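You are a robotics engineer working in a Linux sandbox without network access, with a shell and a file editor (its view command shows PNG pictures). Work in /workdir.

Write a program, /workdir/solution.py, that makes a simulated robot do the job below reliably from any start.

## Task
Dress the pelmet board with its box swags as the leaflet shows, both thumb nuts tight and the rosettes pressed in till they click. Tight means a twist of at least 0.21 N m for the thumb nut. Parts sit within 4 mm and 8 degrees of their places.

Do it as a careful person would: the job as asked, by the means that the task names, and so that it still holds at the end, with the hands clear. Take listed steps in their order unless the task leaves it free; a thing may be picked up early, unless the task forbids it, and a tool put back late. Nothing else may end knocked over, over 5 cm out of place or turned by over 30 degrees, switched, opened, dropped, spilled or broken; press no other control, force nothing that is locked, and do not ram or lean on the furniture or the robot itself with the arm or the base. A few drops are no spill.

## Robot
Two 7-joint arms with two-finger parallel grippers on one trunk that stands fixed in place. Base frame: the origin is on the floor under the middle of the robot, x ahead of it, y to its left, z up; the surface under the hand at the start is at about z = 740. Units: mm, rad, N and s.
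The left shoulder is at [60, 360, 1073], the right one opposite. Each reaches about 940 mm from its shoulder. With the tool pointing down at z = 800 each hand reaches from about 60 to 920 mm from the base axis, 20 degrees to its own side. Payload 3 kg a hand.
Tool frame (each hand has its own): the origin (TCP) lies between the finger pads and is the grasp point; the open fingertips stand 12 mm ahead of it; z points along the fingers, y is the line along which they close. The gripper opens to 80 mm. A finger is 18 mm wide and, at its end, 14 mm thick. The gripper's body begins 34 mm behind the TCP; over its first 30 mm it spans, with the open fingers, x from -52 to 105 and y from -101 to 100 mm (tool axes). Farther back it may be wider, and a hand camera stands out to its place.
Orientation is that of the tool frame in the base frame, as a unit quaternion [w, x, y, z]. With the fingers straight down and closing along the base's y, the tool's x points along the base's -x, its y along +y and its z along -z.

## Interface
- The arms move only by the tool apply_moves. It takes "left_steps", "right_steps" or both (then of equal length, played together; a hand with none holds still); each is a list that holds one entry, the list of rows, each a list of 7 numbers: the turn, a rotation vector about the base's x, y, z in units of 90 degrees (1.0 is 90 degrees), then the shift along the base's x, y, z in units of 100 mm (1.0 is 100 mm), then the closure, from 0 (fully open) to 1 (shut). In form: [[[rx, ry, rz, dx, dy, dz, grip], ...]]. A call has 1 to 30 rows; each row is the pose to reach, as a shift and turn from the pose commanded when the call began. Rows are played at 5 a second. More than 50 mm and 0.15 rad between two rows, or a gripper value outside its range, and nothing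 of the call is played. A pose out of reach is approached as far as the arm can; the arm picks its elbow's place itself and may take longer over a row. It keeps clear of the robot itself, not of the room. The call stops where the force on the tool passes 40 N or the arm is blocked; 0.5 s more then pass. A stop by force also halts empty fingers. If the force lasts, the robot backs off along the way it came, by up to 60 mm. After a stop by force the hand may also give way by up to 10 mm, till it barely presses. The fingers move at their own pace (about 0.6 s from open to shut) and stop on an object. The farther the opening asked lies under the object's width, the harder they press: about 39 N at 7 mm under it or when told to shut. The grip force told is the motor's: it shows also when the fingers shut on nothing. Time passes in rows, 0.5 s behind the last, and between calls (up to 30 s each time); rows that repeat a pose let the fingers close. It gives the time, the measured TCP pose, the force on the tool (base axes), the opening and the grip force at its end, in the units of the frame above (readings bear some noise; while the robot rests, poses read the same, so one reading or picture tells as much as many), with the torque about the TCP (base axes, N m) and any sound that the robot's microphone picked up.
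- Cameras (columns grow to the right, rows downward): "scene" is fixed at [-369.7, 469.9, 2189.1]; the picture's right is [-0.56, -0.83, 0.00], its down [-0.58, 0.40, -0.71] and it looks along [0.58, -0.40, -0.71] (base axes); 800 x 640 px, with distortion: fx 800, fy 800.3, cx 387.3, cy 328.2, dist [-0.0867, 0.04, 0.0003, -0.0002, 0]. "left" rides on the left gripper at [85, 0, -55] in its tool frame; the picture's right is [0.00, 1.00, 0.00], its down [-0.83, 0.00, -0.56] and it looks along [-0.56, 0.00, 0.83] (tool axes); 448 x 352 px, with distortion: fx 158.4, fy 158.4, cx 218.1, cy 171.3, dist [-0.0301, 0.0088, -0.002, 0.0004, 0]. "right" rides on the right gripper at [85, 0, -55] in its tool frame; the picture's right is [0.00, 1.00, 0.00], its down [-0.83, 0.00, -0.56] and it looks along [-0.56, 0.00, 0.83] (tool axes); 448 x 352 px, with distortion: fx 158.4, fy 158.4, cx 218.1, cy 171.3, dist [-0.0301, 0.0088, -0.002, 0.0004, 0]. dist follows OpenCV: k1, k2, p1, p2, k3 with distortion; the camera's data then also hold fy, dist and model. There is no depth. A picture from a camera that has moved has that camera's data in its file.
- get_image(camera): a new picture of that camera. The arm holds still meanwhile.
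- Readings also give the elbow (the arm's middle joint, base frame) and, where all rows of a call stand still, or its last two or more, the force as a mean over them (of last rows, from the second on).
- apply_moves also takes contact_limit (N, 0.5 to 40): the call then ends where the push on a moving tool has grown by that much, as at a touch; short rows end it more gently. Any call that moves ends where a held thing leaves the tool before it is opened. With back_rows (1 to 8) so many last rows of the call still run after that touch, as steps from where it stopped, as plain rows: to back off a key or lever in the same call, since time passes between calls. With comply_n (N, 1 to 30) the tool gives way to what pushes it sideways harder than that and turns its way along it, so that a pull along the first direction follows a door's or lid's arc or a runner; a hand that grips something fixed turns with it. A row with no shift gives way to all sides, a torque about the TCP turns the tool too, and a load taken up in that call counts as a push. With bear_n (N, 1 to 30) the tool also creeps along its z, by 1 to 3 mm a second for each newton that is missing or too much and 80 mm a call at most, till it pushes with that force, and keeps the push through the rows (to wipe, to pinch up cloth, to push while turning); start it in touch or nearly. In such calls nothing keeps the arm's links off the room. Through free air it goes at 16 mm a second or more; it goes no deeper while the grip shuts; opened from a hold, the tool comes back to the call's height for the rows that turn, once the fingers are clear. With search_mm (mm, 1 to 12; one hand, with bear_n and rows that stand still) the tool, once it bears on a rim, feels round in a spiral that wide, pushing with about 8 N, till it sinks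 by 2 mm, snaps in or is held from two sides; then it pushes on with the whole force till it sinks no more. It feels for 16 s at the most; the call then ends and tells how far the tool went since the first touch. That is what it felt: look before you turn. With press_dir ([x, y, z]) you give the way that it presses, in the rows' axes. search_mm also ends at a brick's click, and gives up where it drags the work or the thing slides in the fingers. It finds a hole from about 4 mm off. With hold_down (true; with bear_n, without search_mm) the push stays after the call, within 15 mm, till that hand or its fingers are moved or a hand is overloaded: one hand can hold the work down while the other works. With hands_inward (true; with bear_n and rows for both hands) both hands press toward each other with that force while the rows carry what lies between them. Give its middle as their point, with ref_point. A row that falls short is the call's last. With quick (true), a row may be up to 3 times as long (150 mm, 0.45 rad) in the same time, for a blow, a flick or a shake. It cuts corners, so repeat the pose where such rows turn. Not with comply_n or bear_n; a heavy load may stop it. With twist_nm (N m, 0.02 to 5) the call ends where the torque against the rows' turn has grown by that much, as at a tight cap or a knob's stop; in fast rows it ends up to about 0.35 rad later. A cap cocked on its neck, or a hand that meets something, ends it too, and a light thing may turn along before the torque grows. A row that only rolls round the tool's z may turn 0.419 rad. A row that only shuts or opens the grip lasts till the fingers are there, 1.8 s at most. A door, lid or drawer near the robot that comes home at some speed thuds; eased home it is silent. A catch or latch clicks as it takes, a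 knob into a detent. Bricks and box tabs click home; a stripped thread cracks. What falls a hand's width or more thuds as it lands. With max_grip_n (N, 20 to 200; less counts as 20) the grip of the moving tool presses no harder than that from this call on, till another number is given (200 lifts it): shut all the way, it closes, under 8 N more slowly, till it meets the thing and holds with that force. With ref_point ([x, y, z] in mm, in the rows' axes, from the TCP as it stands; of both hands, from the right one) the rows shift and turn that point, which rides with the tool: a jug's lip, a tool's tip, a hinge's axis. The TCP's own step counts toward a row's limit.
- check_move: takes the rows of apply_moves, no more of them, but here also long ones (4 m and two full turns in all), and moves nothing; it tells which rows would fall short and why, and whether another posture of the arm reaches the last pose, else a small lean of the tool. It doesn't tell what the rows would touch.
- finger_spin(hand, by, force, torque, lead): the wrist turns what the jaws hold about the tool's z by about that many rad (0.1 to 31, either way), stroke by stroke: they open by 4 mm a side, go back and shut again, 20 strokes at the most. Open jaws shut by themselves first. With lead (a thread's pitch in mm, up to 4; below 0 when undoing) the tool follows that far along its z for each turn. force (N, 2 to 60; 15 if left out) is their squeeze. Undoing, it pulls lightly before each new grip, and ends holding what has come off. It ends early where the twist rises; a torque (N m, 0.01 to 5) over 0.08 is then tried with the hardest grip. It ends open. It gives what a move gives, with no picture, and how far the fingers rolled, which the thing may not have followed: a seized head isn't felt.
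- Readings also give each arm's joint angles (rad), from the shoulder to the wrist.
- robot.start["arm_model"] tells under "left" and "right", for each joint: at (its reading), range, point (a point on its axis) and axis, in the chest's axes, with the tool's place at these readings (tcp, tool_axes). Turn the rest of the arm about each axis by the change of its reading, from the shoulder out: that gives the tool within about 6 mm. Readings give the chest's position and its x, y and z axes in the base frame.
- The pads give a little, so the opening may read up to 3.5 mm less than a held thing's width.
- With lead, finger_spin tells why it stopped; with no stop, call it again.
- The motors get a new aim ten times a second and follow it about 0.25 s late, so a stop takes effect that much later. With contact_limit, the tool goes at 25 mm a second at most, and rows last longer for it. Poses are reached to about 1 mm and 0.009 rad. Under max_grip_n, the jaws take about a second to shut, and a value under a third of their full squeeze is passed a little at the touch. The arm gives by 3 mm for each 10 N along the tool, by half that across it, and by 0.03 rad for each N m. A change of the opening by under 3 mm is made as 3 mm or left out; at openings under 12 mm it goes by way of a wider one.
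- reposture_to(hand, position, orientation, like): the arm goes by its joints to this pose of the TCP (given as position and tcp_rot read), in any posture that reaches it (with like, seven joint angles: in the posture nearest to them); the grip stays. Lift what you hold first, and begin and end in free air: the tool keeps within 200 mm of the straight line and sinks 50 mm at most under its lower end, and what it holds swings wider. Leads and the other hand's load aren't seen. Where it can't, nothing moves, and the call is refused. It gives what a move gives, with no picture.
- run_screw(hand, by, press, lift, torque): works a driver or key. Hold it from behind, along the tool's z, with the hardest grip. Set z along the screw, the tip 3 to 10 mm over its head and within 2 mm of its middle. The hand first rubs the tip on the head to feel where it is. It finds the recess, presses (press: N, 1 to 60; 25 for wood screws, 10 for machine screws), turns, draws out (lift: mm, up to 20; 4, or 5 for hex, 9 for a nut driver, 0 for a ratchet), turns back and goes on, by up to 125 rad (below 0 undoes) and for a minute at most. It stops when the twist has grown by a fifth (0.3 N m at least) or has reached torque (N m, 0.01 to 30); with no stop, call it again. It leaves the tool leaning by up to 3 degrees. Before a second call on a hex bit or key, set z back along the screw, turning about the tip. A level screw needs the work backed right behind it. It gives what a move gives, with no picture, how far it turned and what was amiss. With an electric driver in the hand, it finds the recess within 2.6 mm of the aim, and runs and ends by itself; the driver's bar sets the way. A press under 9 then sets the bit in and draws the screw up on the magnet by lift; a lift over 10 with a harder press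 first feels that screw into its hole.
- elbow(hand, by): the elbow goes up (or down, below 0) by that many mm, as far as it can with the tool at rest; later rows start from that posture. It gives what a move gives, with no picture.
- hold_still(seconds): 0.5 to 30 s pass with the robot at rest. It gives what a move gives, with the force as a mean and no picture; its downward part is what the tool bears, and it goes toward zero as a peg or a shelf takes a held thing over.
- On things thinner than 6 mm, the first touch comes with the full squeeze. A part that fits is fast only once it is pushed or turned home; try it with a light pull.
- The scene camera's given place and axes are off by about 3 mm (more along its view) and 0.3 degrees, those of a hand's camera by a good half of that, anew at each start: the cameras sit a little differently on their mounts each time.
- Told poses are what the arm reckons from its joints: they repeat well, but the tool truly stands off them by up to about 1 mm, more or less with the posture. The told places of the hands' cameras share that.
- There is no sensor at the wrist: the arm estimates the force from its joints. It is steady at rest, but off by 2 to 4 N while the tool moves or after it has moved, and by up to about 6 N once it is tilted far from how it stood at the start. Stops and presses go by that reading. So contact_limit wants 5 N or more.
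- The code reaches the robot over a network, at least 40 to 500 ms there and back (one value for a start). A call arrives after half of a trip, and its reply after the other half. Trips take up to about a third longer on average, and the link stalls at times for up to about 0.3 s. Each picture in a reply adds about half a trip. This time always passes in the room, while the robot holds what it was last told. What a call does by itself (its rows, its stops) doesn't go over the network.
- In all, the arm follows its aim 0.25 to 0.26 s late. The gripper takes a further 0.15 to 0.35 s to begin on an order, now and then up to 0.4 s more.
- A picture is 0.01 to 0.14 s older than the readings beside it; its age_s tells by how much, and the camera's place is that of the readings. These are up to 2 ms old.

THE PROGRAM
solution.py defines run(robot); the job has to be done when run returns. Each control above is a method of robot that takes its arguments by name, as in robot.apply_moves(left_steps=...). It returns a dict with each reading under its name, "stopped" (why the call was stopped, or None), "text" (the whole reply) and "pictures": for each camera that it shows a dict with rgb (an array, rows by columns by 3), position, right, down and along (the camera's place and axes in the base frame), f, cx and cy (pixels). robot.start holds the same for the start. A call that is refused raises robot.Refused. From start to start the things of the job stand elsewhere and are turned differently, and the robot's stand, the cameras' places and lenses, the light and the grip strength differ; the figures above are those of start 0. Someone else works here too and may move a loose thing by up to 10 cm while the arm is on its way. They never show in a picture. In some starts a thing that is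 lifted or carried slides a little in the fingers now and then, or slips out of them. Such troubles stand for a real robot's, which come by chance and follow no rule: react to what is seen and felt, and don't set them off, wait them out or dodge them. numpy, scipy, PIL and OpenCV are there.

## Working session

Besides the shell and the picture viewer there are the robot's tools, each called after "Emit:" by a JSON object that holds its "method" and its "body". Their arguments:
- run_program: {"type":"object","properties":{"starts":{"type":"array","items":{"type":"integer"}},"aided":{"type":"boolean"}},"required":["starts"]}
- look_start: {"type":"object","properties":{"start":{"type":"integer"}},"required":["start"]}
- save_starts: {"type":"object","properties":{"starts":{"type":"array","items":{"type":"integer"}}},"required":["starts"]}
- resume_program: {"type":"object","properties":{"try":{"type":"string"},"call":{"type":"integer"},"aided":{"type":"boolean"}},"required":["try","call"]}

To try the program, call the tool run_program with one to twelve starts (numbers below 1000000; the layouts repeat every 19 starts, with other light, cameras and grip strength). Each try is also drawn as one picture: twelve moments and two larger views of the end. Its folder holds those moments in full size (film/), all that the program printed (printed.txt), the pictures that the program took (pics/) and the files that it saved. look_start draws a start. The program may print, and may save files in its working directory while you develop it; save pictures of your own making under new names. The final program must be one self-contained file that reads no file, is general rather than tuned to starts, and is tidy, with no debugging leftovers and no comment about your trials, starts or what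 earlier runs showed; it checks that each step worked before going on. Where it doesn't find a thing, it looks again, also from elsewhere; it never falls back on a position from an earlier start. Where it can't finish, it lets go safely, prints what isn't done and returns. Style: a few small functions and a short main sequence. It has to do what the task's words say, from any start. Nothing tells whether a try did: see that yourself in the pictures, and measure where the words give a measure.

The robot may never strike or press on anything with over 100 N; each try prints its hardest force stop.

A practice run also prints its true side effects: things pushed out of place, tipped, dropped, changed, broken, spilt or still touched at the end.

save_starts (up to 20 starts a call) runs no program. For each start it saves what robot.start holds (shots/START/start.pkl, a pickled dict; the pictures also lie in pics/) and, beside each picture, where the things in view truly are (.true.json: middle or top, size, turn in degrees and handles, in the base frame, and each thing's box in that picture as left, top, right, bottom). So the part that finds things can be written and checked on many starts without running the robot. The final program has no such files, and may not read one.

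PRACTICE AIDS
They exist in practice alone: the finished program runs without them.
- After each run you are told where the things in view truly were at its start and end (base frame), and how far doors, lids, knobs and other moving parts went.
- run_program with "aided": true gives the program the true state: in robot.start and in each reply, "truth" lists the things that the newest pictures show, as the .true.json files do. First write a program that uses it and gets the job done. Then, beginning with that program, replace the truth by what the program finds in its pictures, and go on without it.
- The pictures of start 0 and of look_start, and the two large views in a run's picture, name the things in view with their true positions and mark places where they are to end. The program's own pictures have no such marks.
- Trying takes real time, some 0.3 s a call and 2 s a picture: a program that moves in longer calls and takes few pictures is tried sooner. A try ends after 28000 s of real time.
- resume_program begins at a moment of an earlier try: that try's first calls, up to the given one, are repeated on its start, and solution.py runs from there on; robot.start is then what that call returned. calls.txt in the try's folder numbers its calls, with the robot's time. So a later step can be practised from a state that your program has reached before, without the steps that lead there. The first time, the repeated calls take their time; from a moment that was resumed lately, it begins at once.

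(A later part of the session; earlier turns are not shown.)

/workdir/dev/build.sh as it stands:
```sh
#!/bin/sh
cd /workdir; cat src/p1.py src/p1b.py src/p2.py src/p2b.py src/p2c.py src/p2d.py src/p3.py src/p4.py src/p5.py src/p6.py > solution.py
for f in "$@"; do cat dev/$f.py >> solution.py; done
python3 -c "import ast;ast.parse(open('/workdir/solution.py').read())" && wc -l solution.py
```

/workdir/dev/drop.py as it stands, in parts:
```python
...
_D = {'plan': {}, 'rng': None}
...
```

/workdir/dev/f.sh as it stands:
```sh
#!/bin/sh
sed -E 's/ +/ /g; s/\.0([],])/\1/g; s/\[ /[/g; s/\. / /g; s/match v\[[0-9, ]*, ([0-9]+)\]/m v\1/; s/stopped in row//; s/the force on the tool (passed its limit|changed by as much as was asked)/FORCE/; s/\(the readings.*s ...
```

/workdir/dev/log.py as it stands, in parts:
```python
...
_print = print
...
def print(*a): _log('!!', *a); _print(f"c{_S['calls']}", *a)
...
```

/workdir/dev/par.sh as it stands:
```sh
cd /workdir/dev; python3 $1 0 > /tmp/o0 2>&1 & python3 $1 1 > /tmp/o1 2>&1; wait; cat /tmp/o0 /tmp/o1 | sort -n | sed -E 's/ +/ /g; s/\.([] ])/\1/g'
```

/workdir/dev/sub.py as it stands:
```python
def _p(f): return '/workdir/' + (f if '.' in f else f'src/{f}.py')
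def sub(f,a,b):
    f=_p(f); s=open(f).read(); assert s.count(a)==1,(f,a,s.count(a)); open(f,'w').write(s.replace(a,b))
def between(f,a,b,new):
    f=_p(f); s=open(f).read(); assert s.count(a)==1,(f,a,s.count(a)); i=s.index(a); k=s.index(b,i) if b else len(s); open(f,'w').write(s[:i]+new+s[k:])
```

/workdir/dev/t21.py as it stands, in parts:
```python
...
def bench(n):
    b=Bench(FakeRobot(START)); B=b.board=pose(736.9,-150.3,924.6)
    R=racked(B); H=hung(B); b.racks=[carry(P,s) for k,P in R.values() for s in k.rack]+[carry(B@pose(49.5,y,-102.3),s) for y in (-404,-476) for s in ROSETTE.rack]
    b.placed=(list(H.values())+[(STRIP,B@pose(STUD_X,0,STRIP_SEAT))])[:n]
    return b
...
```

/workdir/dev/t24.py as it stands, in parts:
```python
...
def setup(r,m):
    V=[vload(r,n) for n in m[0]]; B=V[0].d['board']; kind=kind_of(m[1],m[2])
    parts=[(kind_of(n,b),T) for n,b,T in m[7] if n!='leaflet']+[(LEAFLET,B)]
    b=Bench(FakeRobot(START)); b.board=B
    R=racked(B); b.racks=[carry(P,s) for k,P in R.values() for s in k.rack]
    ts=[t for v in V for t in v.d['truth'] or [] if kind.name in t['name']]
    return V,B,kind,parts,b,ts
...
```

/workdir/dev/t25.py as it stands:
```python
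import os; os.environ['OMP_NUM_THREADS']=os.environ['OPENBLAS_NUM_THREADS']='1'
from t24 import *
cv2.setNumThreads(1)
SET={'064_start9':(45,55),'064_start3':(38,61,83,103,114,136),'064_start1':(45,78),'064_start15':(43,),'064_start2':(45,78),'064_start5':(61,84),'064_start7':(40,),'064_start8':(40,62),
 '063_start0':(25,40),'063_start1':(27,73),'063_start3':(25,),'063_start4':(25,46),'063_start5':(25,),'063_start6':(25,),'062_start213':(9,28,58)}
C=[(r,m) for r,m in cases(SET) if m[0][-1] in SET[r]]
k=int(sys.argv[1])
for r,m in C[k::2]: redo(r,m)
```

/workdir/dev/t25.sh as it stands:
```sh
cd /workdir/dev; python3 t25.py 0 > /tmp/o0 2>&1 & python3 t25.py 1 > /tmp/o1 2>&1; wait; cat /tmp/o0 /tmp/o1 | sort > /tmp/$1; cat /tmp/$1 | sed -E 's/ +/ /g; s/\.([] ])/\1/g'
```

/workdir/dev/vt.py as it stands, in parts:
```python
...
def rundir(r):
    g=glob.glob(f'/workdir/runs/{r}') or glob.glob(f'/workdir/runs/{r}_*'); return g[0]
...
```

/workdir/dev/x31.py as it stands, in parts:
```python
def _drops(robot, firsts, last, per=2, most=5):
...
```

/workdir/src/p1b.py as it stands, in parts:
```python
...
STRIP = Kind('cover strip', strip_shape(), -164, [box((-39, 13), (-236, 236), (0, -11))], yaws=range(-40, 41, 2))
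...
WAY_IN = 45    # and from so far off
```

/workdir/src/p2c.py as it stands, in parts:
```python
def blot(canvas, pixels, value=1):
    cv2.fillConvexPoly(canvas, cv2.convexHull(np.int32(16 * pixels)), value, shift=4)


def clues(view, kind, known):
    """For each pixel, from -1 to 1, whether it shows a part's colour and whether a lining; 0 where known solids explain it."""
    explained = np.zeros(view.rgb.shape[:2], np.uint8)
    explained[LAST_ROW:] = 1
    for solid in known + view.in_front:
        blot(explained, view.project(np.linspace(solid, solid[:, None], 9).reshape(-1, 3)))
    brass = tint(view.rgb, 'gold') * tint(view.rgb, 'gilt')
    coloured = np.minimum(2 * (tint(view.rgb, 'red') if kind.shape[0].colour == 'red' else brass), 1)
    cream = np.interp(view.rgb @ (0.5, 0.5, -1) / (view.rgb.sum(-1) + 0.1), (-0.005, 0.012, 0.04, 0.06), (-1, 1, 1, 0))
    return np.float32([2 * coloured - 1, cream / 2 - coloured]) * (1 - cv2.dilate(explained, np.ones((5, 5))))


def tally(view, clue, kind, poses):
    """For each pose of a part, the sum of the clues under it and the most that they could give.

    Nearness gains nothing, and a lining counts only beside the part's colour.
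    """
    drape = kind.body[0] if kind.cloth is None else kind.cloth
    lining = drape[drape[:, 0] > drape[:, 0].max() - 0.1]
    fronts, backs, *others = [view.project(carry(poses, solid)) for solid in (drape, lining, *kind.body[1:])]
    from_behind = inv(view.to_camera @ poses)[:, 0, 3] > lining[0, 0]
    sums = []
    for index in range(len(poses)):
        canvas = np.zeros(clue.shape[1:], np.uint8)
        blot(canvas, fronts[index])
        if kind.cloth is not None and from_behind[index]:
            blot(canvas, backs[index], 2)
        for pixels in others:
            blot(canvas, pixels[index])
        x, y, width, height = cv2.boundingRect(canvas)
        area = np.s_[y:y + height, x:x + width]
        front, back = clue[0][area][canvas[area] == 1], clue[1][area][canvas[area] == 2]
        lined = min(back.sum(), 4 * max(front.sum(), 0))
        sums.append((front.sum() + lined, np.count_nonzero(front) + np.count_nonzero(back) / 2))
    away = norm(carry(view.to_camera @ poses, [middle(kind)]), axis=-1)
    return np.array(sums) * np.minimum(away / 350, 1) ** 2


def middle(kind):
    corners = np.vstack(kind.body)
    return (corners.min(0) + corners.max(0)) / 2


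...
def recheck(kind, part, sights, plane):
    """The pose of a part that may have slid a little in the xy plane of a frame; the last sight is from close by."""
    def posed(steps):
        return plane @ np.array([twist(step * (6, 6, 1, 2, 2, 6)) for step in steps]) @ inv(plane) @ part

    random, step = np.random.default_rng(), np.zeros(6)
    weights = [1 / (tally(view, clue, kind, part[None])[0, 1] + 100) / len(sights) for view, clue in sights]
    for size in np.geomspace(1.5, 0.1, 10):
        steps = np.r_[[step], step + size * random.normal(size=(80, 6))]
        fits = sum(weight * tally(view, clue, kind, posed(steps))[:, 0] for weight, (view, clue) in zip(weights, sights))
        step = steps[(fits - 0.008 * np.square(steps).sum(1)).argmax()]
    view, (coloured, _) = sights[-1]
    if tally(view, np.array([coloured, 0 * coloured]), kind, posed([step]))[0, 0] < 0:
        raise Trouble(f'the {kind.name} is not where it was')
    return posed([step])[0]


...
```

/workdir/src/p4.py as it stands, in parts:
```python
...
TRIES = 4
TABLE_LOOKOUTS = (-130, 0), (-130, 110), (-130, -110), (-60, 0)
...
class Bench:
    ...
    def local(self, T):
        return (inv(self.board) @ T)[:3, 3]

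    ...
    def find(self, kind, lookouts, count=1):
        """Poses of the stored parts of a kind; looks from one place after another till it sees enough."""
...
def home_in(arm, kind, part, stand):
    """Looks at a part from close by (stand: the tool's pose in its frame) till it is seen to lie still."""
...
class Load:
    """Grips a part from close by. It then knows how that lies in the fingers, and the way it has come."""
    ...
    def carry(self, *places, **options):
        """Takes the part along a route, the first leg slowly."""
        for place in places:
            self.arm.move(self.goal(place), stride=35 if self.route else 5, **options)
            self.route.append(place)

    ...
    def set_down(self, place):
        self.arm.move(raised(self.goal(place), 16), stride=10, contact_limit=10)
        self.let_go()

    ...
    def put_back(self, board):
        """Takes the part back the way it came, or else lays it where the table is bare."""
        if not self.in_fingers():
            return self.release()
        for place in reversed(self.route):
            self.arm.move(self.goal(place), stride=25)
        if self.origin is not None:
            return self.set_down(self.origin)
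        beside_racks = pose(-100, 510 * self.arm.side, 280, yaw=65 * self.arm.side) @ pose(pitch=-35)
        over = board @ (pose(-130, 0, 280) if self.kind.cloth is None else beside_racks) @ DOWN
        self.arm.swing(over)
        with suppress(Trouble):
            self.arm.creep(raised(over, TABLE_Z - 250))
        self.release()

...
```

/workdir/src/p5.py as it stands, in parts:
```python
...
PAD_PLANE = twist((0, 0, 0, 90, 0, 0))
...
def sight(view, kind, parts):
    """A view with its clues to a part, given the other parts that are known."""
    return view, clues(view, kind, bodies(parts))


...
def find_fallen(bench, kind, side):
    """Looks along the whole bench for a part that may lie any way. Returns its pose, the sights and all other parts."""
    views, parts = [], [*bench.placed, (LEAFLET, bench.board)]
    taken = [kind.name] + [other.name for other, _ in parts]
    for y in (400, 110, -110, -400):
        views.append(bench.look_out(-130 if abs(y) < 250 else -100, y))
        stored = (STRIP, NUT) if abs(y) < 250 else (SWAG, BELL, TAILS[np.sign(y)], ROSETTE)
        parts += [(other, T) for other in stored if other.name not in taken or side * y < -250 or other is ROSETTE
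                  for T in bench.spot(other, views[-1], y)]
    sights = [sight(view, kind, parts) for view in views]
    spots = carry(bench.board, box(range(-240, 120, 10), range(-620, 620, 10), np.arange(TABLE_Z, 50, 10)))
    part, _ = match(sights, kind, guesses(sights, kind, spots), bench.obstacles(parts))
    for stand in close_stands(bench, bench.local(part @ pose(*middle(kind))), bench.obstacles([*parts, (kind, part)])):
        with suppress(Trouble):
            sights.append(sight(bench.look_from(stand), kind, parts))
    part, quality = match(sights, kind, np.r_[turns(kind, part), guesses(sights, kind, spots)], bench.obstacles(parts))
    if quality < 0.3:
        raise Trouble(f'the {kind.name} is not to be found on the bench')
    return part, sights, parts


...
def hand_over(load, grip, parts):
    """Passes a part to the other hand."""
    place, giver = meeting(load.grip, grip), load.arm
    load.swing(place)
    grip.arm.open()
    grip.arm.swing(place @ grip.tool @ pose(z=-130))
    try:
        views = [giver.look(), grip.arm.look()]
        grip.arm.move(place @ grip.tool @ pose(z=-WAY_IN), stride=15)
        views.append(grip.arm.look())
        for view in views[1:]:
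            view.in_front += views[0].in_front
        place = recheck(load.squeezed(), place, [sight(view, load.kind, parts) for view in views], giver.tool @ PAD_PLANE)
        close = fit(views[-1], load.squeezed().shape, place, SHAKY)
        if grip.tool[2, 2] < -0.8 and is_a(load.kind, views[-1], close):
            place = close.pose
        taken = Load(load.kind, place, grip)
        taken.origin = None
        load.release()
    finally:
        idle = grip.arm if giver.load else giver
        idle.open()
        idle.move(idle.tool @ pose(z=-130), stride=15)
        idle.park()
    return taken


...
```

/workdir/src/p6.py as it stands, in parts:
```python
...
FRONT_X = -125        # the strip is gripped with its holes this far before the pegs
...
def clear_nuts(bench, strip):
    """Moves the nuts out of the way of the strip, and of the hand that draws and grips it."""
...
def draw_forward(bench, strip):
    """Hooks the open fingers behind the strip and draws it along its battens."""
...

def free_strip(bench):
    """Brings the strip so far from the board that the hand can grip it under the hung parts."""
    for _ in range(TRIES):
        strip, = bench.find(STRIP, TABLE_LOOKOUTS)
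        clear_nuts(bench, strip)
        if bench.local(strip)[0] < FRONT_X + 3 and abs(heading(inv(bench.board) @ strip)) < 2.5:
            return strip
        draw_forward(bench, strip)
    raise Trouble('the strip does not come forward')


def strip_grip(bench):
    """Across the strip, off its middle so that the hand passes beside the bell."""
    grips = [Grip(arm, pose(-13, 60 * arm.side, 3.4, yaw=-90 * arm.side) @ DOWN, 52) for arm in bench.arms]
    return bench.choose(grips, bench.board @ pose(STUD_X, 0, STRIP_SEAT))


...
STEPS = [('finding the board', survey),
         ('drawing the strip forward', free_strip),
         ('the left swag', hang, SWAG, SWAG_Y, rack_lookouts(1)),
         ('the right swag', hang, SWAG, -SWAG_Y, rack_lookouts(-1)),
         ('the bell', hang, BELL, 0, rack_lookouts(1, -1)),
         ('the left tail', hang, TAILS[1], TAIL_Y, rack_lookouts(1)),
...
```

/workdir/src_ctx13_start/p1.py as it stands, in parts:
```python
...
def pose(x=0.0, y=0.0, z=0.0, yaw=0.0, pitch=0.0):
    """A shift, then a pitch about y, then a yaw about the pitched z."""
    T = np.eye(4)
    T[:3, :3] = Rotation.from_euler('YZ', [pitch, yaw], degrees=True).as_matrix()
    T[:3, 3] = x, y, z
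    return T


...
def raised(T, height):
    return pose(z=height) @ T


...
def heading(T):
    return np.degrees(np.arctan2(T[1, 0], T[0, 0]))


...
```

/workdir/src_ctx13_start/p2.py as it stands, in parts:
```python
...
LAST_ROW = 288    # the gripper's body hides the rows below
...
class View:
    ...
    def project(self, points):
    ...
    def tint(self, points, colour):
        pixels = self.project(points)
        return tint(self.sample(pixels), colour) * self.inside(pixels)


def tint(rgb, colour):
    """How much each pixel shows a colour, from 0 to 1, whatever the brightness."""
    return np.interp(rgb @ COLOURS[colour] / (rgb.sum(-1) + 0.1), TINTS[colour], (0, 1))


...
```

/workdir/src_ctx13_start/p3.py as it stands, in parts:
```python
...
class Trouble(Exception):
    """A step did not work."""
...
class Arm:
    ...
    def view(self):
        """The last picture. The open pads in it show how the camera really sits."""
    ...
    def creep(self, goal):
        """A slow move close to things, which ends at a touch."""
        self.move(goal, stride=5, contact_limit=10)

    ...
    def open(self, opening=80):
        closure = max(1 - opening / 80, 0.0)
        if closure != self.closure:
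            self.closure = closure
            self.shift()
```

View /workdir/view/a.png

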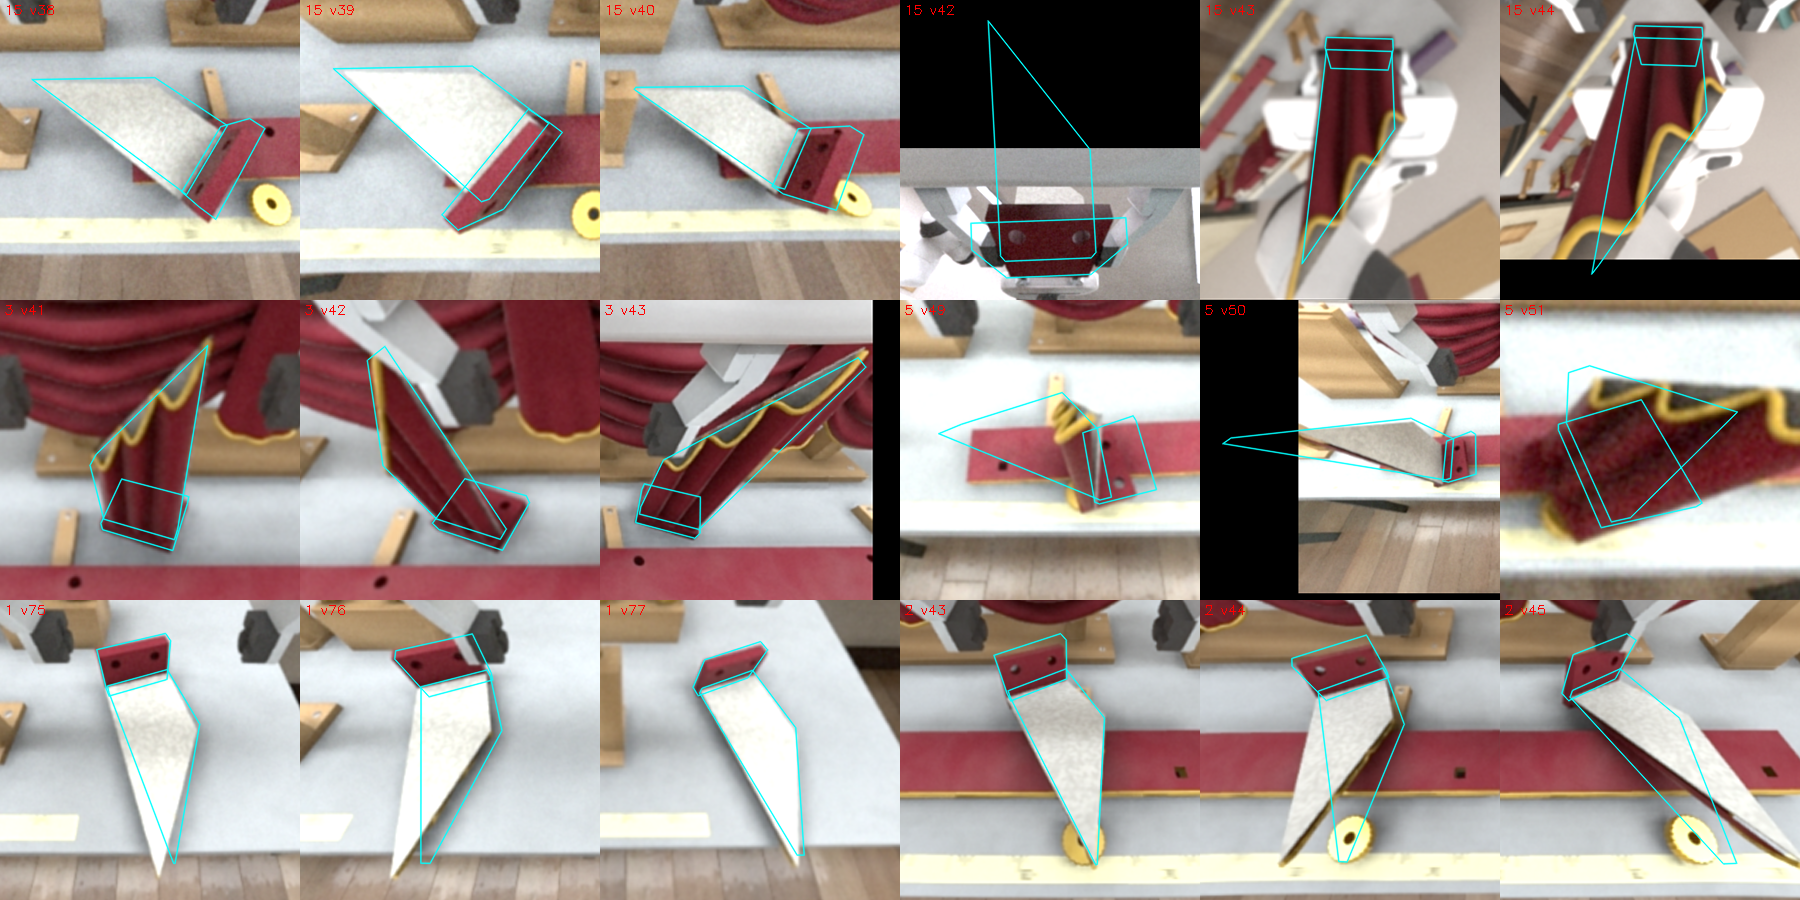

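```bash
cd /workdir/dev && python3 - <<'E'
from sub import *
between('p2c',"def clues(","def tally(",'''def covered(view, solids):
    canvas = np.zeros(view.rgb.shape[:2], np.uint8)
    canvas[LAST_ROW:] = 1
    for solid in solids:
        blot(canvas, view.project(np.linspace(solid, solid[:, None], 9).reshape(-1, 3)))
    return cv2.dilate(canvas, np.ones((5, 5))) > 0


def clues(view, kind, known):
    """For each pixel, from -1 to 1, whether it shows a part's colour and whether a lining; 0 where known solids explain it."""
    brass = tint(view.rgb, 'gold') * tint(view.rgb, 'gilt')
    coloured = np.minimum(2 * (tint(view.rgb, 'red') if kind.shape[0].colour == 'red' else brass), 1)
    cream = np.interp(view.rgb @ (0.5, 0.5, -1) / (view.rgb.sum(-1) + 0.1), (-0.005, 0.012, 0.04, 0.06), (-1, 1, 1, 0))
    lining, explained = cream / 2 - coloured, covered(view, known)
    return np.float32([(2 * coloured - 1) * ~explained, lining * (~explained | (lining > 0))]) * ~covered(view, view.in_front)


''')
sub('p2c',"step * (6, 6, 1, 2, 2, 6)","step * (6, 6, 1, 2, 2, 12)")
sub('p2c',"""    if tally(view, np.array([coloured, 0 * coloured]), kind, posed([step]))[0, 0] < 0:""",
"""    seen, most = tally(view, np.array([coloured, 0 * coloured]), kind, posed([step]))[0]
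    if seen < -most / 2:""")
sub('p5',"if quality < 0.3:","if quality < 0.22:")
sub('p5',"""            place = close.pose
        taken""","""            place = close.pose
        grip.arm.creep(place @ grip.tool @ pose(z=-WAY_IN))
        taken""")
sub('p4',"pose(-100, 510 * self.arm.side","pose(-70, 530 * self.arm.side")
between('p6',"def free_strip(","def strip_grip(",'''def level_strip(bench, strip):
    """Takes a strip that has tipped off its battens with a deep grip, and lays it back on them."""
    grip = strip_grip(bench)
    strip = home_in(grip.arm, STRIP, strip, pose(-12, 0, 40) @ grip.tool)
    load = Load(STRIP, strip, grip._replace(tool=raised(grip.tool, -9)))
    place = bench.board @ pose(FRONT_X, np.clip(bench.local(strip)[1], -30, 30), STRIP.rest)
    load.carry(raised(strip, 18), raised(place, 18))
    load.set_down(place)


def free_strip(bench):
    """Brings the strip so far from the board that the hand can grip it under the hung parts."""
    for _ in range(TRIES):
        strip, = bench.find(STRIP, TABLE_LOOKOUTS)
        clear_nuts(bench, strip)
        short = bench.local(strip)[0] - FRONT_X
        if short < -4.5:
            level_strip(bench, strip)
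        elif short > 3 or abs(heading(inv(bench.board) @ strip)) > 2.5:
            draw_forward(bench, strip)
        else:
            return strip
    raise Trouble('the strip does not come forward')


''')
sub('dev/t25.py',"C=[","SET={'066_start1':(40,63,77),'066_start2':(45,56),'066_start3':(43,),'066_start5':(51,),'066_start6':(40,),'066_start15':(40,82),'063_start4':(25,),'064_start9':(45,),'063_start0':(25,),'064_start3':(136,)}\nC=[")
E
cat > t30.py <<'E'
from t24 import *
def re(r,last):
    m=[m for m in pickle.load(open(rundir(r)+'/matches.pkl','rb')) if m[0][-1]==last and len(m[0])==3][0]
    V,B,kind,parts,b,ts=setup(r,m)
    for v,f in zip(V,m[8]): v.in_front=f
    S=[sight(v,kind,parts) for v in V]; part=m[5]
    plane=V[0].tool@PAD_PLANE if V[0].d['opening']<79 else pose(*carry(part,middle(kind))[0])
    try: T=recheck(kind,part,S,plane)
    except Trouble as t: print(r,last,t); return
    c=carry(T,middle(kind))[0]; t=min(ts,key=lambda t:norm(t['centre']-c))
    print(r,last,kind.name,'moved',six(inv(part)@T).round(0),'err %.0f (was %.0f) dt %.0f'%(norm(t['centre']-c),norm(t['centre']-carry(m[4],middle(kind))[0]),np.degrees(np.arccos(T[2,2]))-t['tilt']),flush=True)
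todo=[(r,m[0][-1]) for r in ('066_start15','066_start6','066_start1','066_start0','062_start213','063_start2') for m in pickle.load(open(rundir(r)+'/matches.pkl','rb')) if len(m[0])==3]
for r,l in todo[int(sys.argv[1])::2]: re(r,l)
E
sh t25.sh new3 | cut -c1-80; sh par.sh t30.py | sed -E 's/moved \[[^]]*\]//; s/_start/ /' | paste - - | cut -c1-130
```

```text
063 0 25 swag q 0.91/0.93 [-131 181 -164] t83 err 3/3 dt 2
063 4 25 swag q 0.07/0.08 [-291 349 -88] t50 err 882/848 dt -29
064 3 136 tail q 0.58/0.66 [-154 -198 -168] t69 err 10/6 dt -0
064 9 45 tail q 0.46/0.82 [-114 -130 -128] t92 err 59/7 dt 2
066 1 40 tail q 0.69/0.64 [ -87 202 -142] t92 err 6/4 dt 2
066 1 63 tail q 0.61/0.56 [ -98 -179 -142] t101 err 10/6 dt -3
066 1 77 tail q 0.19/0.29 [-145 -565 -161] t88 err 17/7 dt -2
066 15 40 tail q 0.53/0.50 [-128 243 -124] t101 err 11/8 dt 1
066 15 82 tail q 0.66/0.65 [-145 149 -138] t91 err 3/3 dt -4
066 2 45 tail q 0.61/0.60 [-118 -138 -137] t105 err 3/7 dt -4
066 2 56 tail q 0.56/0.16 [-134 -140 -137] t95 err 61/62 dt -10
066 3 43 tail q 0.49/0.63 [ -58 84 -102] t178 err 3/2 dt -2
066 5 51 tail q 0.52/0.38 [-184 119 -79] t157 err 10/10 dt -18
066 6 40 tail q 0.54/0.47 [-106 224 -136] t94 err 9/9 dt 4
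 ~~^^^^^	 ~~~~~~~^^^^^^^^^^^^^^^^^^^
 for r,l in todo[int(sys.argv[1])::2]: re(r,l)	 try: T=recheck(kind,part,S,plane)
 File "/workdir/dev/t30.py", line 13, in <module>	 File "/workdir/dev/t30.py", line 8, in re
 File "<string>", line 420, in recheck	NameError: name 'Trouble' is not defined
Traceback (most recent call last):	062 213 10 rosette  err 2 (was 2) dt -3
062 213 16 rosette  err 6 (was 4) dt 3	062 213 37 rosette  err 3 (was 2) dt 4
062 213 48 rosette  err 3 (was 3) dt -7	062 213 62 rosette  err 4 (was 7) dt 1
062 213 74 rosette  err 2 (was 2) dt 7	062 213 85 rosette  err 9 (was 3) dt 12
063 2 110 swag  err 10 (was 10) dt -9	063 2 31 swag  err 5 (was 5) dt -3
063 2 45 swag  err 21 (was 14) dt 2	063 2 67 swag  err 4 (was 4) dt -2
063 2 81 swag  err 3 (was 3) dt -4	063 2 96 swag  err 3 (was 3) dt -0
066 0 46 tail  err 2 (was 1) dt 0	066 0 49 tail  err 6 (was 3) dt -1
066 0 52 tail  err 1 (was 3) dt 1	066 1 41 tail  err 4 (was 4) dt 2
066 1 44 tail  err 8 (was 2) dt 0	066 1 47 tail  err 9 (was 8) dt 4
066 1 64 tail  err 7 (was 7) dt -3	066 1 67 tail  err 5 (was 5) dt 1
066 15 41 tail  err 9 (was 6) dt 4	066 15 44 tail  err 108 (was 40) dt -57
066 15 55 tail  err 1 (was 1) dt 2	066 15 66 tail  err 3 (was 2) dt 3
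066 15 69 tail  err 2 (was 1) dt -0	066 15 72 tail  err 2 (was 2) dt 0
066 6 41 tail  err 9 (was 9) dt 4	066 6 44 tail  err 15 (was 15) dt -0
066 6 55 tail  err 1 (was 2) dt 3	066 6 69 tail  err 3 (was 1) dt 2
066 6 72 tail  err 4 (was 3) dt -0	066 6 75 tail  err 8 (was 7) dt 4
066 6 92 tail  err 3 (was 3) dt -3	066 6 95 tail  err 7 (was 8) dt -6
066 6 98 tail  err 9 (was 8) dt -4	
```

```bash
cd /workdir/dev && python3 - <<'E'
from sub import *
sub('p2c',"step * (6, 6, 1, 2, 2, 12)","step * (6, 6, 1, 2, 2, 6)")
E
cat res.py x30.py; tail -2 ../runs/066_start6/calls.txt | cut -c1-150; tail -1 ../runs/066_start2/calls.txt | cut -c1-100; grep board ../runs/066_start{6,2}/log.txt | cut -c1-160
```

```text
# ================= resume harness (experiments only) =================
def _resume(robot, run, hung=3):
    import glob
    d = glob.glob(f'/workdir/runs/{run}')[0]
    old = pickle.load(open(f'/workdir/shots/0/start.pkl', 'rb'))
    s = robot.start
    if 'arm_model' not in s: s['arm_model'] = old['arm_model']; _print('old arm model')
    s['pictures'] = {h: robot.get_image(camera=h)['pictures'][h] for h in ('left', 'right')}
    bench = Bench(robot); vs = [pickle.load(open(f, 'rb')) for f in sorted(glob.glob(d + '/v*.pkl'))[:45]]
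    B = bench.board = vs[-1]['board']
    for arm in bench.arms:
        arm.eye_errors = [[v['err'] for v in vs if v['hand'] == arm.name][-1]] * 3; arm.closure = 1 - arm.opening / 80
    bench.placed = [(k, B @ pose(0, y, PLATE_SEAT)) for k, y in ((SWAG, SWAG_Y), (SWAG, -SWAG_Y), (BELL, 0), (TAILS[1], TAIL_Y), (TAILS[-1], -TAIL_Y))][:hung]
    if hung > 5: bench.placed.append((STRIP, B @ pose(STUD_X, 0, STRIP_SEAT)))
    bench.placed += [(NUT, B @ pose(STUD_X, s * STUD_Y, STRIP_SEAT + NUT_SEAT)) for s in (-1, 1)][:max(hung - 6, 0)]
    if hung > 8: bench.placed.append((ROSETTE, B @ pose(STUD_X + SOCKET_X, SOCKET_Y, STRIP_SEAT + ROSETTE_SEAT)))
    for k, x, y in ((SWAG, -141.6, 385), (SWAG, -141.6, -385), (TAILS[1], 10.4, 310), (TAILS[1], 10.4, -310), (BELL, 7.9, 411), (ROSETTE, 49.5, -404), (ROSETTE, 49.5, -476)):
        bench.racks += [carry(B @ pose(x, y, k.rest), solid) for solid in k.rack]
    return bench
def _where(bench, arm, name):
    arm.look()
    _print([(carry(inv(bench.board), t['centre'])[0].round(0).tolist(), t['yaw'], t['tilt']) for t in arm.truth if name in t['name']], 'tool', _loc(arm.tool)[:3].round(0), arm.reply[arm.name + '_force'])

def run(robot):
    bench = _resume(robot, '057_start213', 8)
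    if _again(bench, 12, 1, 7): attempt(press_rosette, bench, 1); _again(bench, 14, 2, 8) and attempt(press_rosette, bench, -1)
482 1173.8 s apply_moves
483 1173.9 s get_image
334 853.3 s get_image
../runs/066_start6/log.txt:   board [ 736.45 -151.1   925.08    0.     -0.     -0.02] eye [array([ 0.2 , -0.16, -3.56]), array([-0.41,  0.39, -0.57])]
../runs/066_start2/log.txt:   board [ 737.17 -150.04  924.88    0.03    0.      0.09] eye [array([-1.17, -0.46,  0.34]), array([ 0.3 , -0.76,  1.17])]
```

```bash
cd /workdir/dev && cat > x32.py <<'E'


_free = free_strip
def _shove(bench):
    global FRONT_X
    strip = _free(bench); FRONT_X = -125 - _D['rng'].uniform(7, 22); _print('shove', round(FRONT_X))
    try: draw_forward(bench, strip)
    finally: FRONT_X = -125
STEPS[1] = ('shove', _shove)
def run(robot): _drops(robot, (8,), 10, 2, 4)
E
cd ..; dev/build.sh log drop x29 x31 x32
```

```text
1709 solution.py
```

Emit:
{"method": "run_program", "body": {"starts": [0,1,2,3,5,6,8,15], "aided": true}}

```text
start 0: the program ran to its end; ended at 1264 s after 576 calls; force stops 0; side effects: pm nut1 on the floor; picture: runs/067_start0/film.png
truly, at the start (base frame, mm): sample swag middle [587.0, 235.0, 815.0], turned -90.0 degrees; sample swag middle [587.0, -535.0, 815.0], turned -90.0 degrees; pleated tail middle [733.0, 160.0, 832.0], turned -90.0 degrees; pleated tail middle [733.0, -460.0, 832.0], turned -90.0 degrees; fabric bell middle [732.0, 260.0, 858.0], turned -90.0 degrees; cover strip middle [647.0, -173.0, 756.0], turned -90.0 degrees; thumb nut middle [576.0, -149.0, 747.0], turned -62.0 degrees; gold rosette middle [760.0, -554.0, 814.0], turned -90.0 degrees; thumb nut middle [548.0, -91.0, 747.0], turned -84.0 degrees; gold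 rosette middle [760.0, -626.0, 814.0], turned -90.0 degrees
truly, at the end (base frame, mm): sample swag middle [726.0, -36.0, 870.0], turned -90.0 degrees; sample swag middle [727.0, -265.0, 870.0], turned -90.0 degrees; pleated tail middle [724.0, 52.0, 852.0], turned -90.0 degrees; pleated tail middle [724.0, -353.0, 852.0], turned -90.0 degrees; fabric bell middle [722.0, -150.0, 877.0], turned -90.0 degrees; cover strip middle [752.0, -149.0, 943.0], turned -90.0 degrees; thumb nut middle [764.0, -260.0, 956.0], turned -80.0 degrees; gold rosette middle [760.0, -554.0, 814.0], turned -90.0 degrees; gold rosette middle [760.0, -626.0, 814.0], turned -90.0 degrees; pelmet leaflet middle [1069.0, -150.0, 973.0], turned -90.0 degrees
shove -146
the right thumb nut: PLACED after 2 drops
the left thumb nut: LOST after 0 drops

start 1: the program ran to its end; ended at 586 s after 300 calls; force stops 0; side effects: none; picture: runs/067_start1/film.png
truly, at the start (base frame, mm): sample swag middle [587.0, 235.0, 815.0], turned -90.0 degrees; sample swag middle [587.0, -535.0, 815.0], turned -90.0 degrees; pleated tail middle [733.0, 160.0, 832.0], turned -90.0 degrees; pleated tail middle [733.0, -460.0, 832.0], turned -90.0 degrees; fabric bell middle [732.0, 260.0, 858.0], turned -90.0 degrees; cover strip middle [665.0, -131.0, 756.0], turned -95.0 degrees; thumb nut middle [560.0, -51.0, 747.0], turned -120.0 degrees; gold rosette middle [760.0, -554.0, 814.0], turned -90.0 degrees; thumb nut middle [583.0, -154.0, 747.0], turned -87.0 degrees; gold rosette middle [760.0, -626.0, 814.0], turned -90.0 degrees
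truly, at the end (base frame, mm): sample swag middle [727.0, -36.0, 870.0], turned -90.0 degrees; sample swag middle [726.0, -265.0, 870.0], turned -90.0 degrees; pleated tail middle [723.0, 52.0, 851.0], turned -90.0 degrees; pleated tail middle [724.0, -352.0, 851.0], turned -90.0 degrees; fabric bell middle [722.0, -151.0, 877.0], turned -90.0 degrees; cover strip middle [752.0, -150.0, 943.0], turned -90.0 degrees; thumb nut middle [694.0, -241.0, 747.0], turned -112.0 degrees; gold rosette middle [760.0, -554.0, 814.0], turned -90.0 degrees; thumb nut middle [688.0, -376.0, 747.0], turned 76.0 degrees; gold rosette middle [760.0, -626.0, 814.0], turned -90.0 degrees
shove -140
the right thumb nut: LOST after 2 drops

start 2: the program ran to its end; ended at 1029 s after 382 calls; force stops 0; side effects: pm nut0 was dropped, not set down; picture: runs/067_start2/film.png
truly, at the start (base frame, mm): sample swag middle [587.0, 235.0, 815.0], turned -90.0 degrees; sample swag middle [587.0, -535.0, 815.0], turned -90.0 degrees; pleated tail middle [733.0, 160.0, 832.0], turned -90.0 degrees; pleated tail middle [733.0, -460.0, 832.0], turned -90.0 degrees; fabric bell middle [732.0, 260.0, 858.0], turned -90.0 degrees; cover strip middle [650.0, -170.0, 756.0], turned -90.0 degrees; thumb nut middle [586.0, -142.0, 747.0], turned -96.0 degrees; gold rosette middle [761.0, -554.0, 814.0], turned -90.0 degrees; thumb nut middle [573.0, -209.0, 747.0], turned -102.0 degrees; gold rosette middle [761.0, -626.0, 814.0], turned -90.0 degrees
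truly, at the end (base frame, mm): sample swag middle [727.0, -35.0, 870.0], turned -90.0 degrees; sample swag middle [727.0, -264.0, 870.0], turned -90.0 degrees; pleated tail middle [723.0, 52.0, 851.0], turned -90.0 degrees; pleated tail middle [724.0, -351.0, 852.0], turned -90.0 degrees; fabric bell middle [722.0, -150.0, 878.0], turned -90.0 degrees; cover strip middle [752.0, -150.0, 943.0], turned -90.0 degrees; thumb nut middle [764.0, -40.0, 964.0], turned -66.0 degrees; gold rosette middle [761.0, -554.0, 814.0], turned -90.0 degrees; thumb nut middle [764.0, -260.0, 956.0], turned -126.0 degrees; gold rosette middle [761.0, -626.0, 814.0], turned -90.0 degrees; pelmet leaflet middle [1069.0, -150.0, 973.0], turned -90.0 degrees
shove -147
the right thumb nut: PLACED after 2 drops
the left thumb nut: PLACED after 2 drops

start 3: the program ran to its end; ended at 603 s after 299 calls; force stops 0; side effects: none; picture: runs/067_start3/film.png
truly, at the start (base frame, mm): sample swag middle [587.0, 235.0, 815.0], turned -90.0 degrees; sample swag middle [587.0, -535.0, 815.0], turned -90.0 degrees; pleated tail middle [733.0, 160.0, 832.0], turned -90.0 degrees; pleated tail middle [733.0, -460.0, 832.0], turned -90.0 degrees; fabric bell middle [732.0, 260.0, 858.0], turned -90.0 degrees; cover strip middle [657.0, -127.0, 756.0], turned -90.0 degrees; thumb nut middle [576.0, -159.0, 747.0], turned -100.0 degrees; gold rosette middle [760.0, -554.0, 814.0], turned -90.0 degrees; thumb nut middle [569.0, -102.0, 747.0], turned -119.0 degrees; gold rosette middle [760.0, -626.0, 814.0], turned -90.0 degrees
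truly, at the end (base frame, mm): 
shove -135
the right thumb nut: LOST after 2 drops

start 5: the program ran to its end; ended at 1082 s after 442 calls; force stops 0; side effects: pm nut1 on the floor; picture: runs/067_start5/film.png
truly, at the start (base frame, mm): sample swag middle [587.0, 235.0, 815.0], turned -90.0 degrees; sample swag middle [587.0, -535.0, 815.0], turned -90.0 degrees; pleated tail middle [733.0, 160.0, 832.0], turned -90.0 degrees; pleated tail middle [733.0, -460.0, 832.0], turned -90.0 degrees; fabric bell middle [732.0, 260.0, 858.0], turned -90.0 degrees; cover strip middle [641.0, -157.0, 756.0], turned -87.0 degrees; thumb nut middle [552.0, -100.0, 747.0], turned -100.0 degrees; gold rosette middle [760.0, -554.0, 814.0], turned -90.0 degrees; thumb nut middle [552.0, -173.0, 747.0], turned -115.0 degrees; gold rosette middle [760.0, -626.0, 814.0], turned -90.0 degrees
truly, at the end (base frame, mm): sample swag middle [727.0, -36.0, 870.0], turned -90.0 degrees; sample swag middle [726.0, -265.0, 870.0], turned -90.0 degrees; pleated tail middle [724.0, 52.0, 852.0], turned -90.0 degrees; pleated tail middle [723.0, -353.0, 852.0], turned -90.0 degrees; fabric bell middle [722.0, -150.0, 877.0], turned -90.0 degrees; cover strip middle [751.0, -150.0, 943.0], turned -90.0 degrees; thumb nut middle [764.0, -260.0, 956.0], turned -112.0 degrees; gold rosette middle [760.0, -554.0, 814.0], turned -90.0 degrees; thumb nut middle [401.0, 559.0, 7.0], turned -157.0 degrees; gold rosette middle [760.0, -626.0, 814.0], turned -90.0 degrees; pelmet leaflet middle [1069.0, -150.0, 973.0], turned -90.0 degrees
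shove -136
the right thumb nut: PLACED after 2 drops
the left thumb nut: LOST after 0 drops

start 6: the program ran to its end; ended at 1102 s after 489 calls; force stops 0; side effects: none; picture: runs/067_start6/film.png
truly, at the start (base frame, mm): sample swag middle [587.0, 235.0, 815.0], turned -90.0 degrees; sample swag middle [587.0, -535.0, 815.0], turned -90.0 degrees; pleated tail middle [733.0, 160.0, 832.0], turned -90.0 degrees; pleated tail middle [733.0, -460.0, 832.0], turned -90.0 degrees; fabric bell middle [732.0, 260.0, 858.0], turned -90.0 degrees; cover strip middle [679.0, -151.0, 756.0], turned -88.0 degrees; thumb nut middle [558.0, -123.0, 747.0], turned -122.0 degrees; gold rosette middle [760.0, -554.0, 814.0], turned -90.0 degrees; thumb nut middle [561.0, -233.0, 747.0], turned -81.0 degrees; gold rosette middle [760.0, -626.0, 814.0], turned -90.0 degrees
truly, at the end (base frame, mm): sample swag middle [726.0, -36.0, 870.0], turned -90.0 degrees; sample swag middle [727.0, -265.0, 870.0], turned -90.0 degrees; pleated tail middle [723.0, 53.0, 852.0], turned -90.0 degrees; pleated tail middle [723.0, -353.0, 851.0], turned -90.0 degrees; fabric bell middle [722.0, -150.0, 877.0], turned -90.0 degrees; cover strip middle [750.0, -150.0, 943.0], turned -90.0 degrees; thumb nut middle [806.0, -99.0, 759.0], turned 87.0 degrees; gold rosette middle [760.0, -554.0, 814.0], turned -90.0 degrees; thumb nut middle [764.0, -260.0, 956.0], turned -91.0 degrees; gold rosette middle [760.0, -626.0, 814.0], turned -90.0 degrees; pelmet leaflet middle [1069.0, -150.0, 973.0], turned -90.0 degrees
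shove -137
the right thumb nut: PLACED after 2 drops
the left thumb nut: LOST after 0 drops

start 8: the program ran to its end; ended at 880 s after 425 calls; force stops 0; side effects: none; picture: runs/067_start8/film.png
truly, at the start (base frame, mm): sample swag middle [587.0, 235.0, 815.0], turned -90.0 degrees; sample swag middle [587.0, -535.0, 815.0], turned -90.0 degrees; pleated tail middle [733.0, 160.0, 832.0], turned -90.0 degrees; pleated tail middle [733.0, -460.0, 832.0], turned -90.0 degrees; fabric bell middle [732.0, 260.0, 858.0], turned -90.0 degrees; cover strip middle [645.0, -171.0, 756.0], turned -91.0 degrees; thumb nut middle [560.0, -121.0, 747.0], turned -105.0 degrees; gold rosette middle [760.0, -554.0, 814.0], turned -90.0 degrees; thumb nut middle [556.0, -189.0, 747.0], turned -74.0 degrees; gold rosette middle [760.0, -626.0, 814.0], turned -90.0 degrees
truly, at the end (base frame, mm): sample swag middle [727.0, -36.0, 870.0], turned -90.0 degrees; sample swag middle [727.0, -265.0, 870.0], turned -90.0 degrees; pleated tail middle [724.0, 51.0, 851.0], turned -90.0 degrees; pleated tail middle [723.0, -352.0, 851.0], turned -90.0 degrees; cover strip middle [751.0, -150.0, 943.0], turned -90.0 degrees; thumb nut middle [590.0, -211.0, 762.0], turned -113.0 degrees; thumb nut middle [587.0, -211.0, 747.0], turned -68.0 degrees
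shove -143
the right thumb nut: LOST after 2 drops

start 15: the program ran to its end; ended at 1066 s after 404 calls; force stops 0; side effects: none; picture: runs/067_start15/film.png
truly, at the start (base frame, mm): sample swag middle [581.0, -249.0, 815.0], turned -135.0 degrees; sample swag middle [37.0, -793.0, 815.0], turned -135.0 degrees; pleated tail middle [632.0, -405.0, 832.0], turned -135.0 degrees; pleated tail middle [193.0, -844.0, 832.0], turned -135.0 degrees; fabric bell middle [701.0, -334.0, 858.0], turned -135.0 degrees; cover strip middle [365.0, -569.0, 756.0], turned -137.0 degrees; thumb nut middle [324.0, -480.0, 747.0], turned -151.0 degrees; gold rosette middle [146.0, -930.0, 814.0], turned -135.0 degrees; thumb nut middle [244.0, -556.0, 747.0], turned -119.0 degrees; gold rosette middle [95.0, -980.0, 814.0], turned -135.0 degrees
truly, at the end (base frame, mm): sample swag middle [488.0, -540.0, 870.0], turned -135.0 degrees; sample swag middle [327.0, -701.0, 870.0], turned -135.0 degrees; pleated tail middle [549.0, -475.0, 851.0], turned -135.0 degrees; pleated tail middle [263.0, -760.0, 852.0], turned -135.0 degrees; fabric bell middle [404.0, -617.0, 878.0], turned -135.0 degrees; cover strip middle [425.0, -638.0, 943.0], turned -135.0 degrees; thumb nut middle [232.0, -631.0, 751.0], turned 72.0 degrees; gold rosette middle [146.0, -930.0, 814.0], turned -135.0 degrees; gold rosette middle [95.0, -980.0, 814.0], turned -135.0 degrees
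shove -137
the right thumb nut: PLACED after 2 drops
the left thumb nut: LOST after 0 drops
```

```bash
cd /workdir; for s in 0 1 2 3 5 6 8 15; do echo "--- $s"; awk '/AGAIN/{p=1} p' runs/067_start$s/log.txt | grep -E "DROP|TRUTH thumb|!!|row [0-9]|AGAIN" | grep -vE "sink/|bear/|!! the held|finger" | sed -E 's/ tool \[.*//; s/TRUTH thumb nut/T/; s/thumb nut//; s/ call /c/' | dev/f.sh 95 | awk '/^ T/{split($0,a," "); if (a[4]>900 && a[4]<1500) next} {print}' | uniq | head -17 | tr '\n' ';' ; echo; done
```

```text
--- 0
== AGAIN the right ; DROP near [5 -89 73.]c304; T [274 -486 7 -65 0.]; DROP near [-150 60 42.]c355; T [589 -90 747 -68 0.];== AGAIN the left ;!! no is to be seen;
--- 1
== AGAIN the right ; DROP near [-91 -77 72.]c268; T [688 -376 747 76 180.]; DROP near [-32 -93 73.]c290; T [694 -241 747 -112 0.];!! the lies out of reach;
--- 2
== AGAIN the right ; DROP near [-105 17 72.]c253; T [637 -137 747 -99 0.]; DROP near [-150 60 -50.]c275; T [589 -90 747 -114 0.];== AGAIN the left ; DROP near [-150 14 73.]c336; T [588 -137 747 -79 0.]; DROP near [-150 14 12.]c358;
--- 3
== AGAIN the right ; c251 t507 r move/apply_ [-194.85 147.94 -136.68 0.1 0.12 -0.13] F [-0.5, -0.9, -1.6] o 2.5 row;!!  8 (right hand): the held thing left the tool; DROP near [-61 -85 72.]c270; T [676 -233 747 -105 0.]; DROP near [-2 -101 73.]c291;!! the lies out of reach;
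--- 5
== AGAIN the right ; DROP near [-150 -60 -19.]c263; DROP near [-150 -60 72.]c285;== AGAIN the left ;!! the left hand cannot reach; T [401 559 7 -157 0.];!! no is to be seen;
--- 6
== AGAIN the right ; DROP near [5 -89 73.]c262; T [806 -99 759 87 180.]; DROP near [-150 60 73.]c309; T [589 -91 747 -81 0.];== AGAIN the left ;!! no is to be seen;
--- 8
== AGAIN the right ; DROP near [-151 -60 12.]c284; T [587 -211 747 -68 0.]; DROP near [-150 -60 -80.]c307; T [590 -211 762 -113 0.];!! the is not where it was;
--- 15
== AGAIN the right ; DROP near [-151 -60 73.]c309; T [266 -563 747 -113 0.]; DROP near [-150 -60 42.]c332; T [232 -631 751 72 45.];== AGAIN the left ;!! the is not where it was;
```

```bash
cd /workdir && awk '/DROP.*call 358/{p=1} p' runs/067_start2/log.txt | grep -v "q c\|search\|drift" | dev/f.sh 140 | head -16; echo; awk '/AGAIN the left/{p=1} p' runs/067_start5/log.txt | grep -v "q c" | dev/f.sh 150 | head -14
```

```text
 DROP thumb nut near [-150 14 12.] call 358
 c359 t983 r open/apply_ [-149.64 13.66 14.25 -0.02 -0 -0.08] F [-1.1, 1.1, 2.3] o 0.0 
!! the held thing left the tool
 c360 t984 r open/apply_ [-149.64 13.66 14.25 -0.02 -0 -0.08] F [-1.1, 1.1, 2.2] o 38.0 
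 c361 t986 r open/apply_ [-149.64 13.66 14.25 -0.02 -0 -0.08] F [-1, 1.1, 2.1] o 79.9 
 c367 v68 home_in at [-149.31 12.32 -170.82 0 0 0 ] moved [1.13 -0.31 0.2 0 0 0 ] [1 1.]
 c368 t1004 r open/apply_ [-150.04 12.2 -123.45 0.43 0.23 0.38] F [-0.2, 0.3, 2.2] o 46.9 
 c370 t1008 r open/apply_ [-149.73 12.98 -169.15 -0.02 -0 -0.08] F [-1.2, -1.6, 1.9] o 28.6 
 c375 v69 measure at moved [0.1 0.05 -0.38 -0.04 0.39 -0.01] [0.85 1 ]
 HELD TRUE [28 110 65.] tilt 0 vs 0 est [27 111 66.]
 c376 v70 measure at moved [0.1 0.02 -0.36 -0.03 0.4 -0.01] [0.85 1 ]
 c376 v70 see_strip at [27.21 0.91 23.23 0.01 -0 0.09] moved [-0.09 0.91 0.93 0.01 -0 0.09] [1 0.5 0 0.5 0 ]
 c379 t1025 r sink/apply_ [26.5 110.22 47.41 -0.02 -0.12 0.38] F [-4.2, -3.3, 8] o 27.2 
 c380 t1027 r open/apply_ [26.5 110.22 47.41 0.09 -0.12 0.38] F [-0.4, 1, 2.6] o 38.2 
 TRUTH thumb nut [764 -40 964 -66 0.] tool [762.99 -38.47 1014.85]
 c382 v71 check_placed at [27.1 110.34 45.42 0.01 0.03 0.1 ] moved [0.06 -0.57 -0.12 0 0.03 0.01] [0.86 1 ]

== AGAIN the left thumb nut
 c325 t845 r open/apply_ [27.36 -109.66 85.85 0.09 -0.34 32.57] F [-0.7, -0.4, -1] o 79.9 
 c328 v61 search [-82 -83 0.] [0.9 1 ] | [-120.2 136.5 0 ] [0.2 0.3] | [-81.6 -137.1 0 ] [0 0.4]
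 c331 v62 home_in at [-80.71 -83.16 -170.83 0 0 -10.1 ] moved [1.29 0.1 0.12 -0 0 -0.1 ] [0.21 1 ]
 c335 v63 home_in at [-80.46 -83.49 -170.83 0 -0 -9.98] moved [1.59 -0.19 0.12 0 -0 0.02] [0.96 1 ]
 c336 t878 r open/apply_ [-92.79 -81.6 -124.27 -0.69 -11.95 -9.69] F [0, 1.1, -0.5] o 47.0 
 c338 t882 r open/apply_ [-81.38 -83.36 -168.27 -1.26 -11.97 -10.16] F [-0.9, -0.4, -0.6] o 27.0 
 c344 t896 l open/apply_ [-341.15 709.3 257.42 -0.26 -0 0.19] F [-0.1, 2.4, -1.8] o 79.9 
 TRUTH thumb nut [764 -260 956 -112 0.] tool [610.33 -10.2 1183.76]
 TRUTH thumb nut [610 -1 1183 -177 84.] tool [610.33 -10.2 1183.76]
 c350 m v66 RE centre [-128 152 258.] up [0.06 -0.99 0.15] TRUE [-128 151 258.] tilt 84 vs 81 moved [0 1 -1 3 0 1.]
 c350 v66 hand_over at [-129.37 157.21 258.32 -81.24 -2.75 -2.51] moved [-1.54 0.43 -0.54 -0.09 0.28 0.18] [0.77 1 ]
 c352 t908 l open/apply_ [-129.89 203.91 266.69 -81.23 -2.58 -2.87] F [2.8, 5.1, -1] o 47.0 
 c354 t912 l open/apply_ [-129.76 159.41 259.71 -81.31 -2.84 -2.5 ] F [2.3, 5.8, 2] o 27.3 
```

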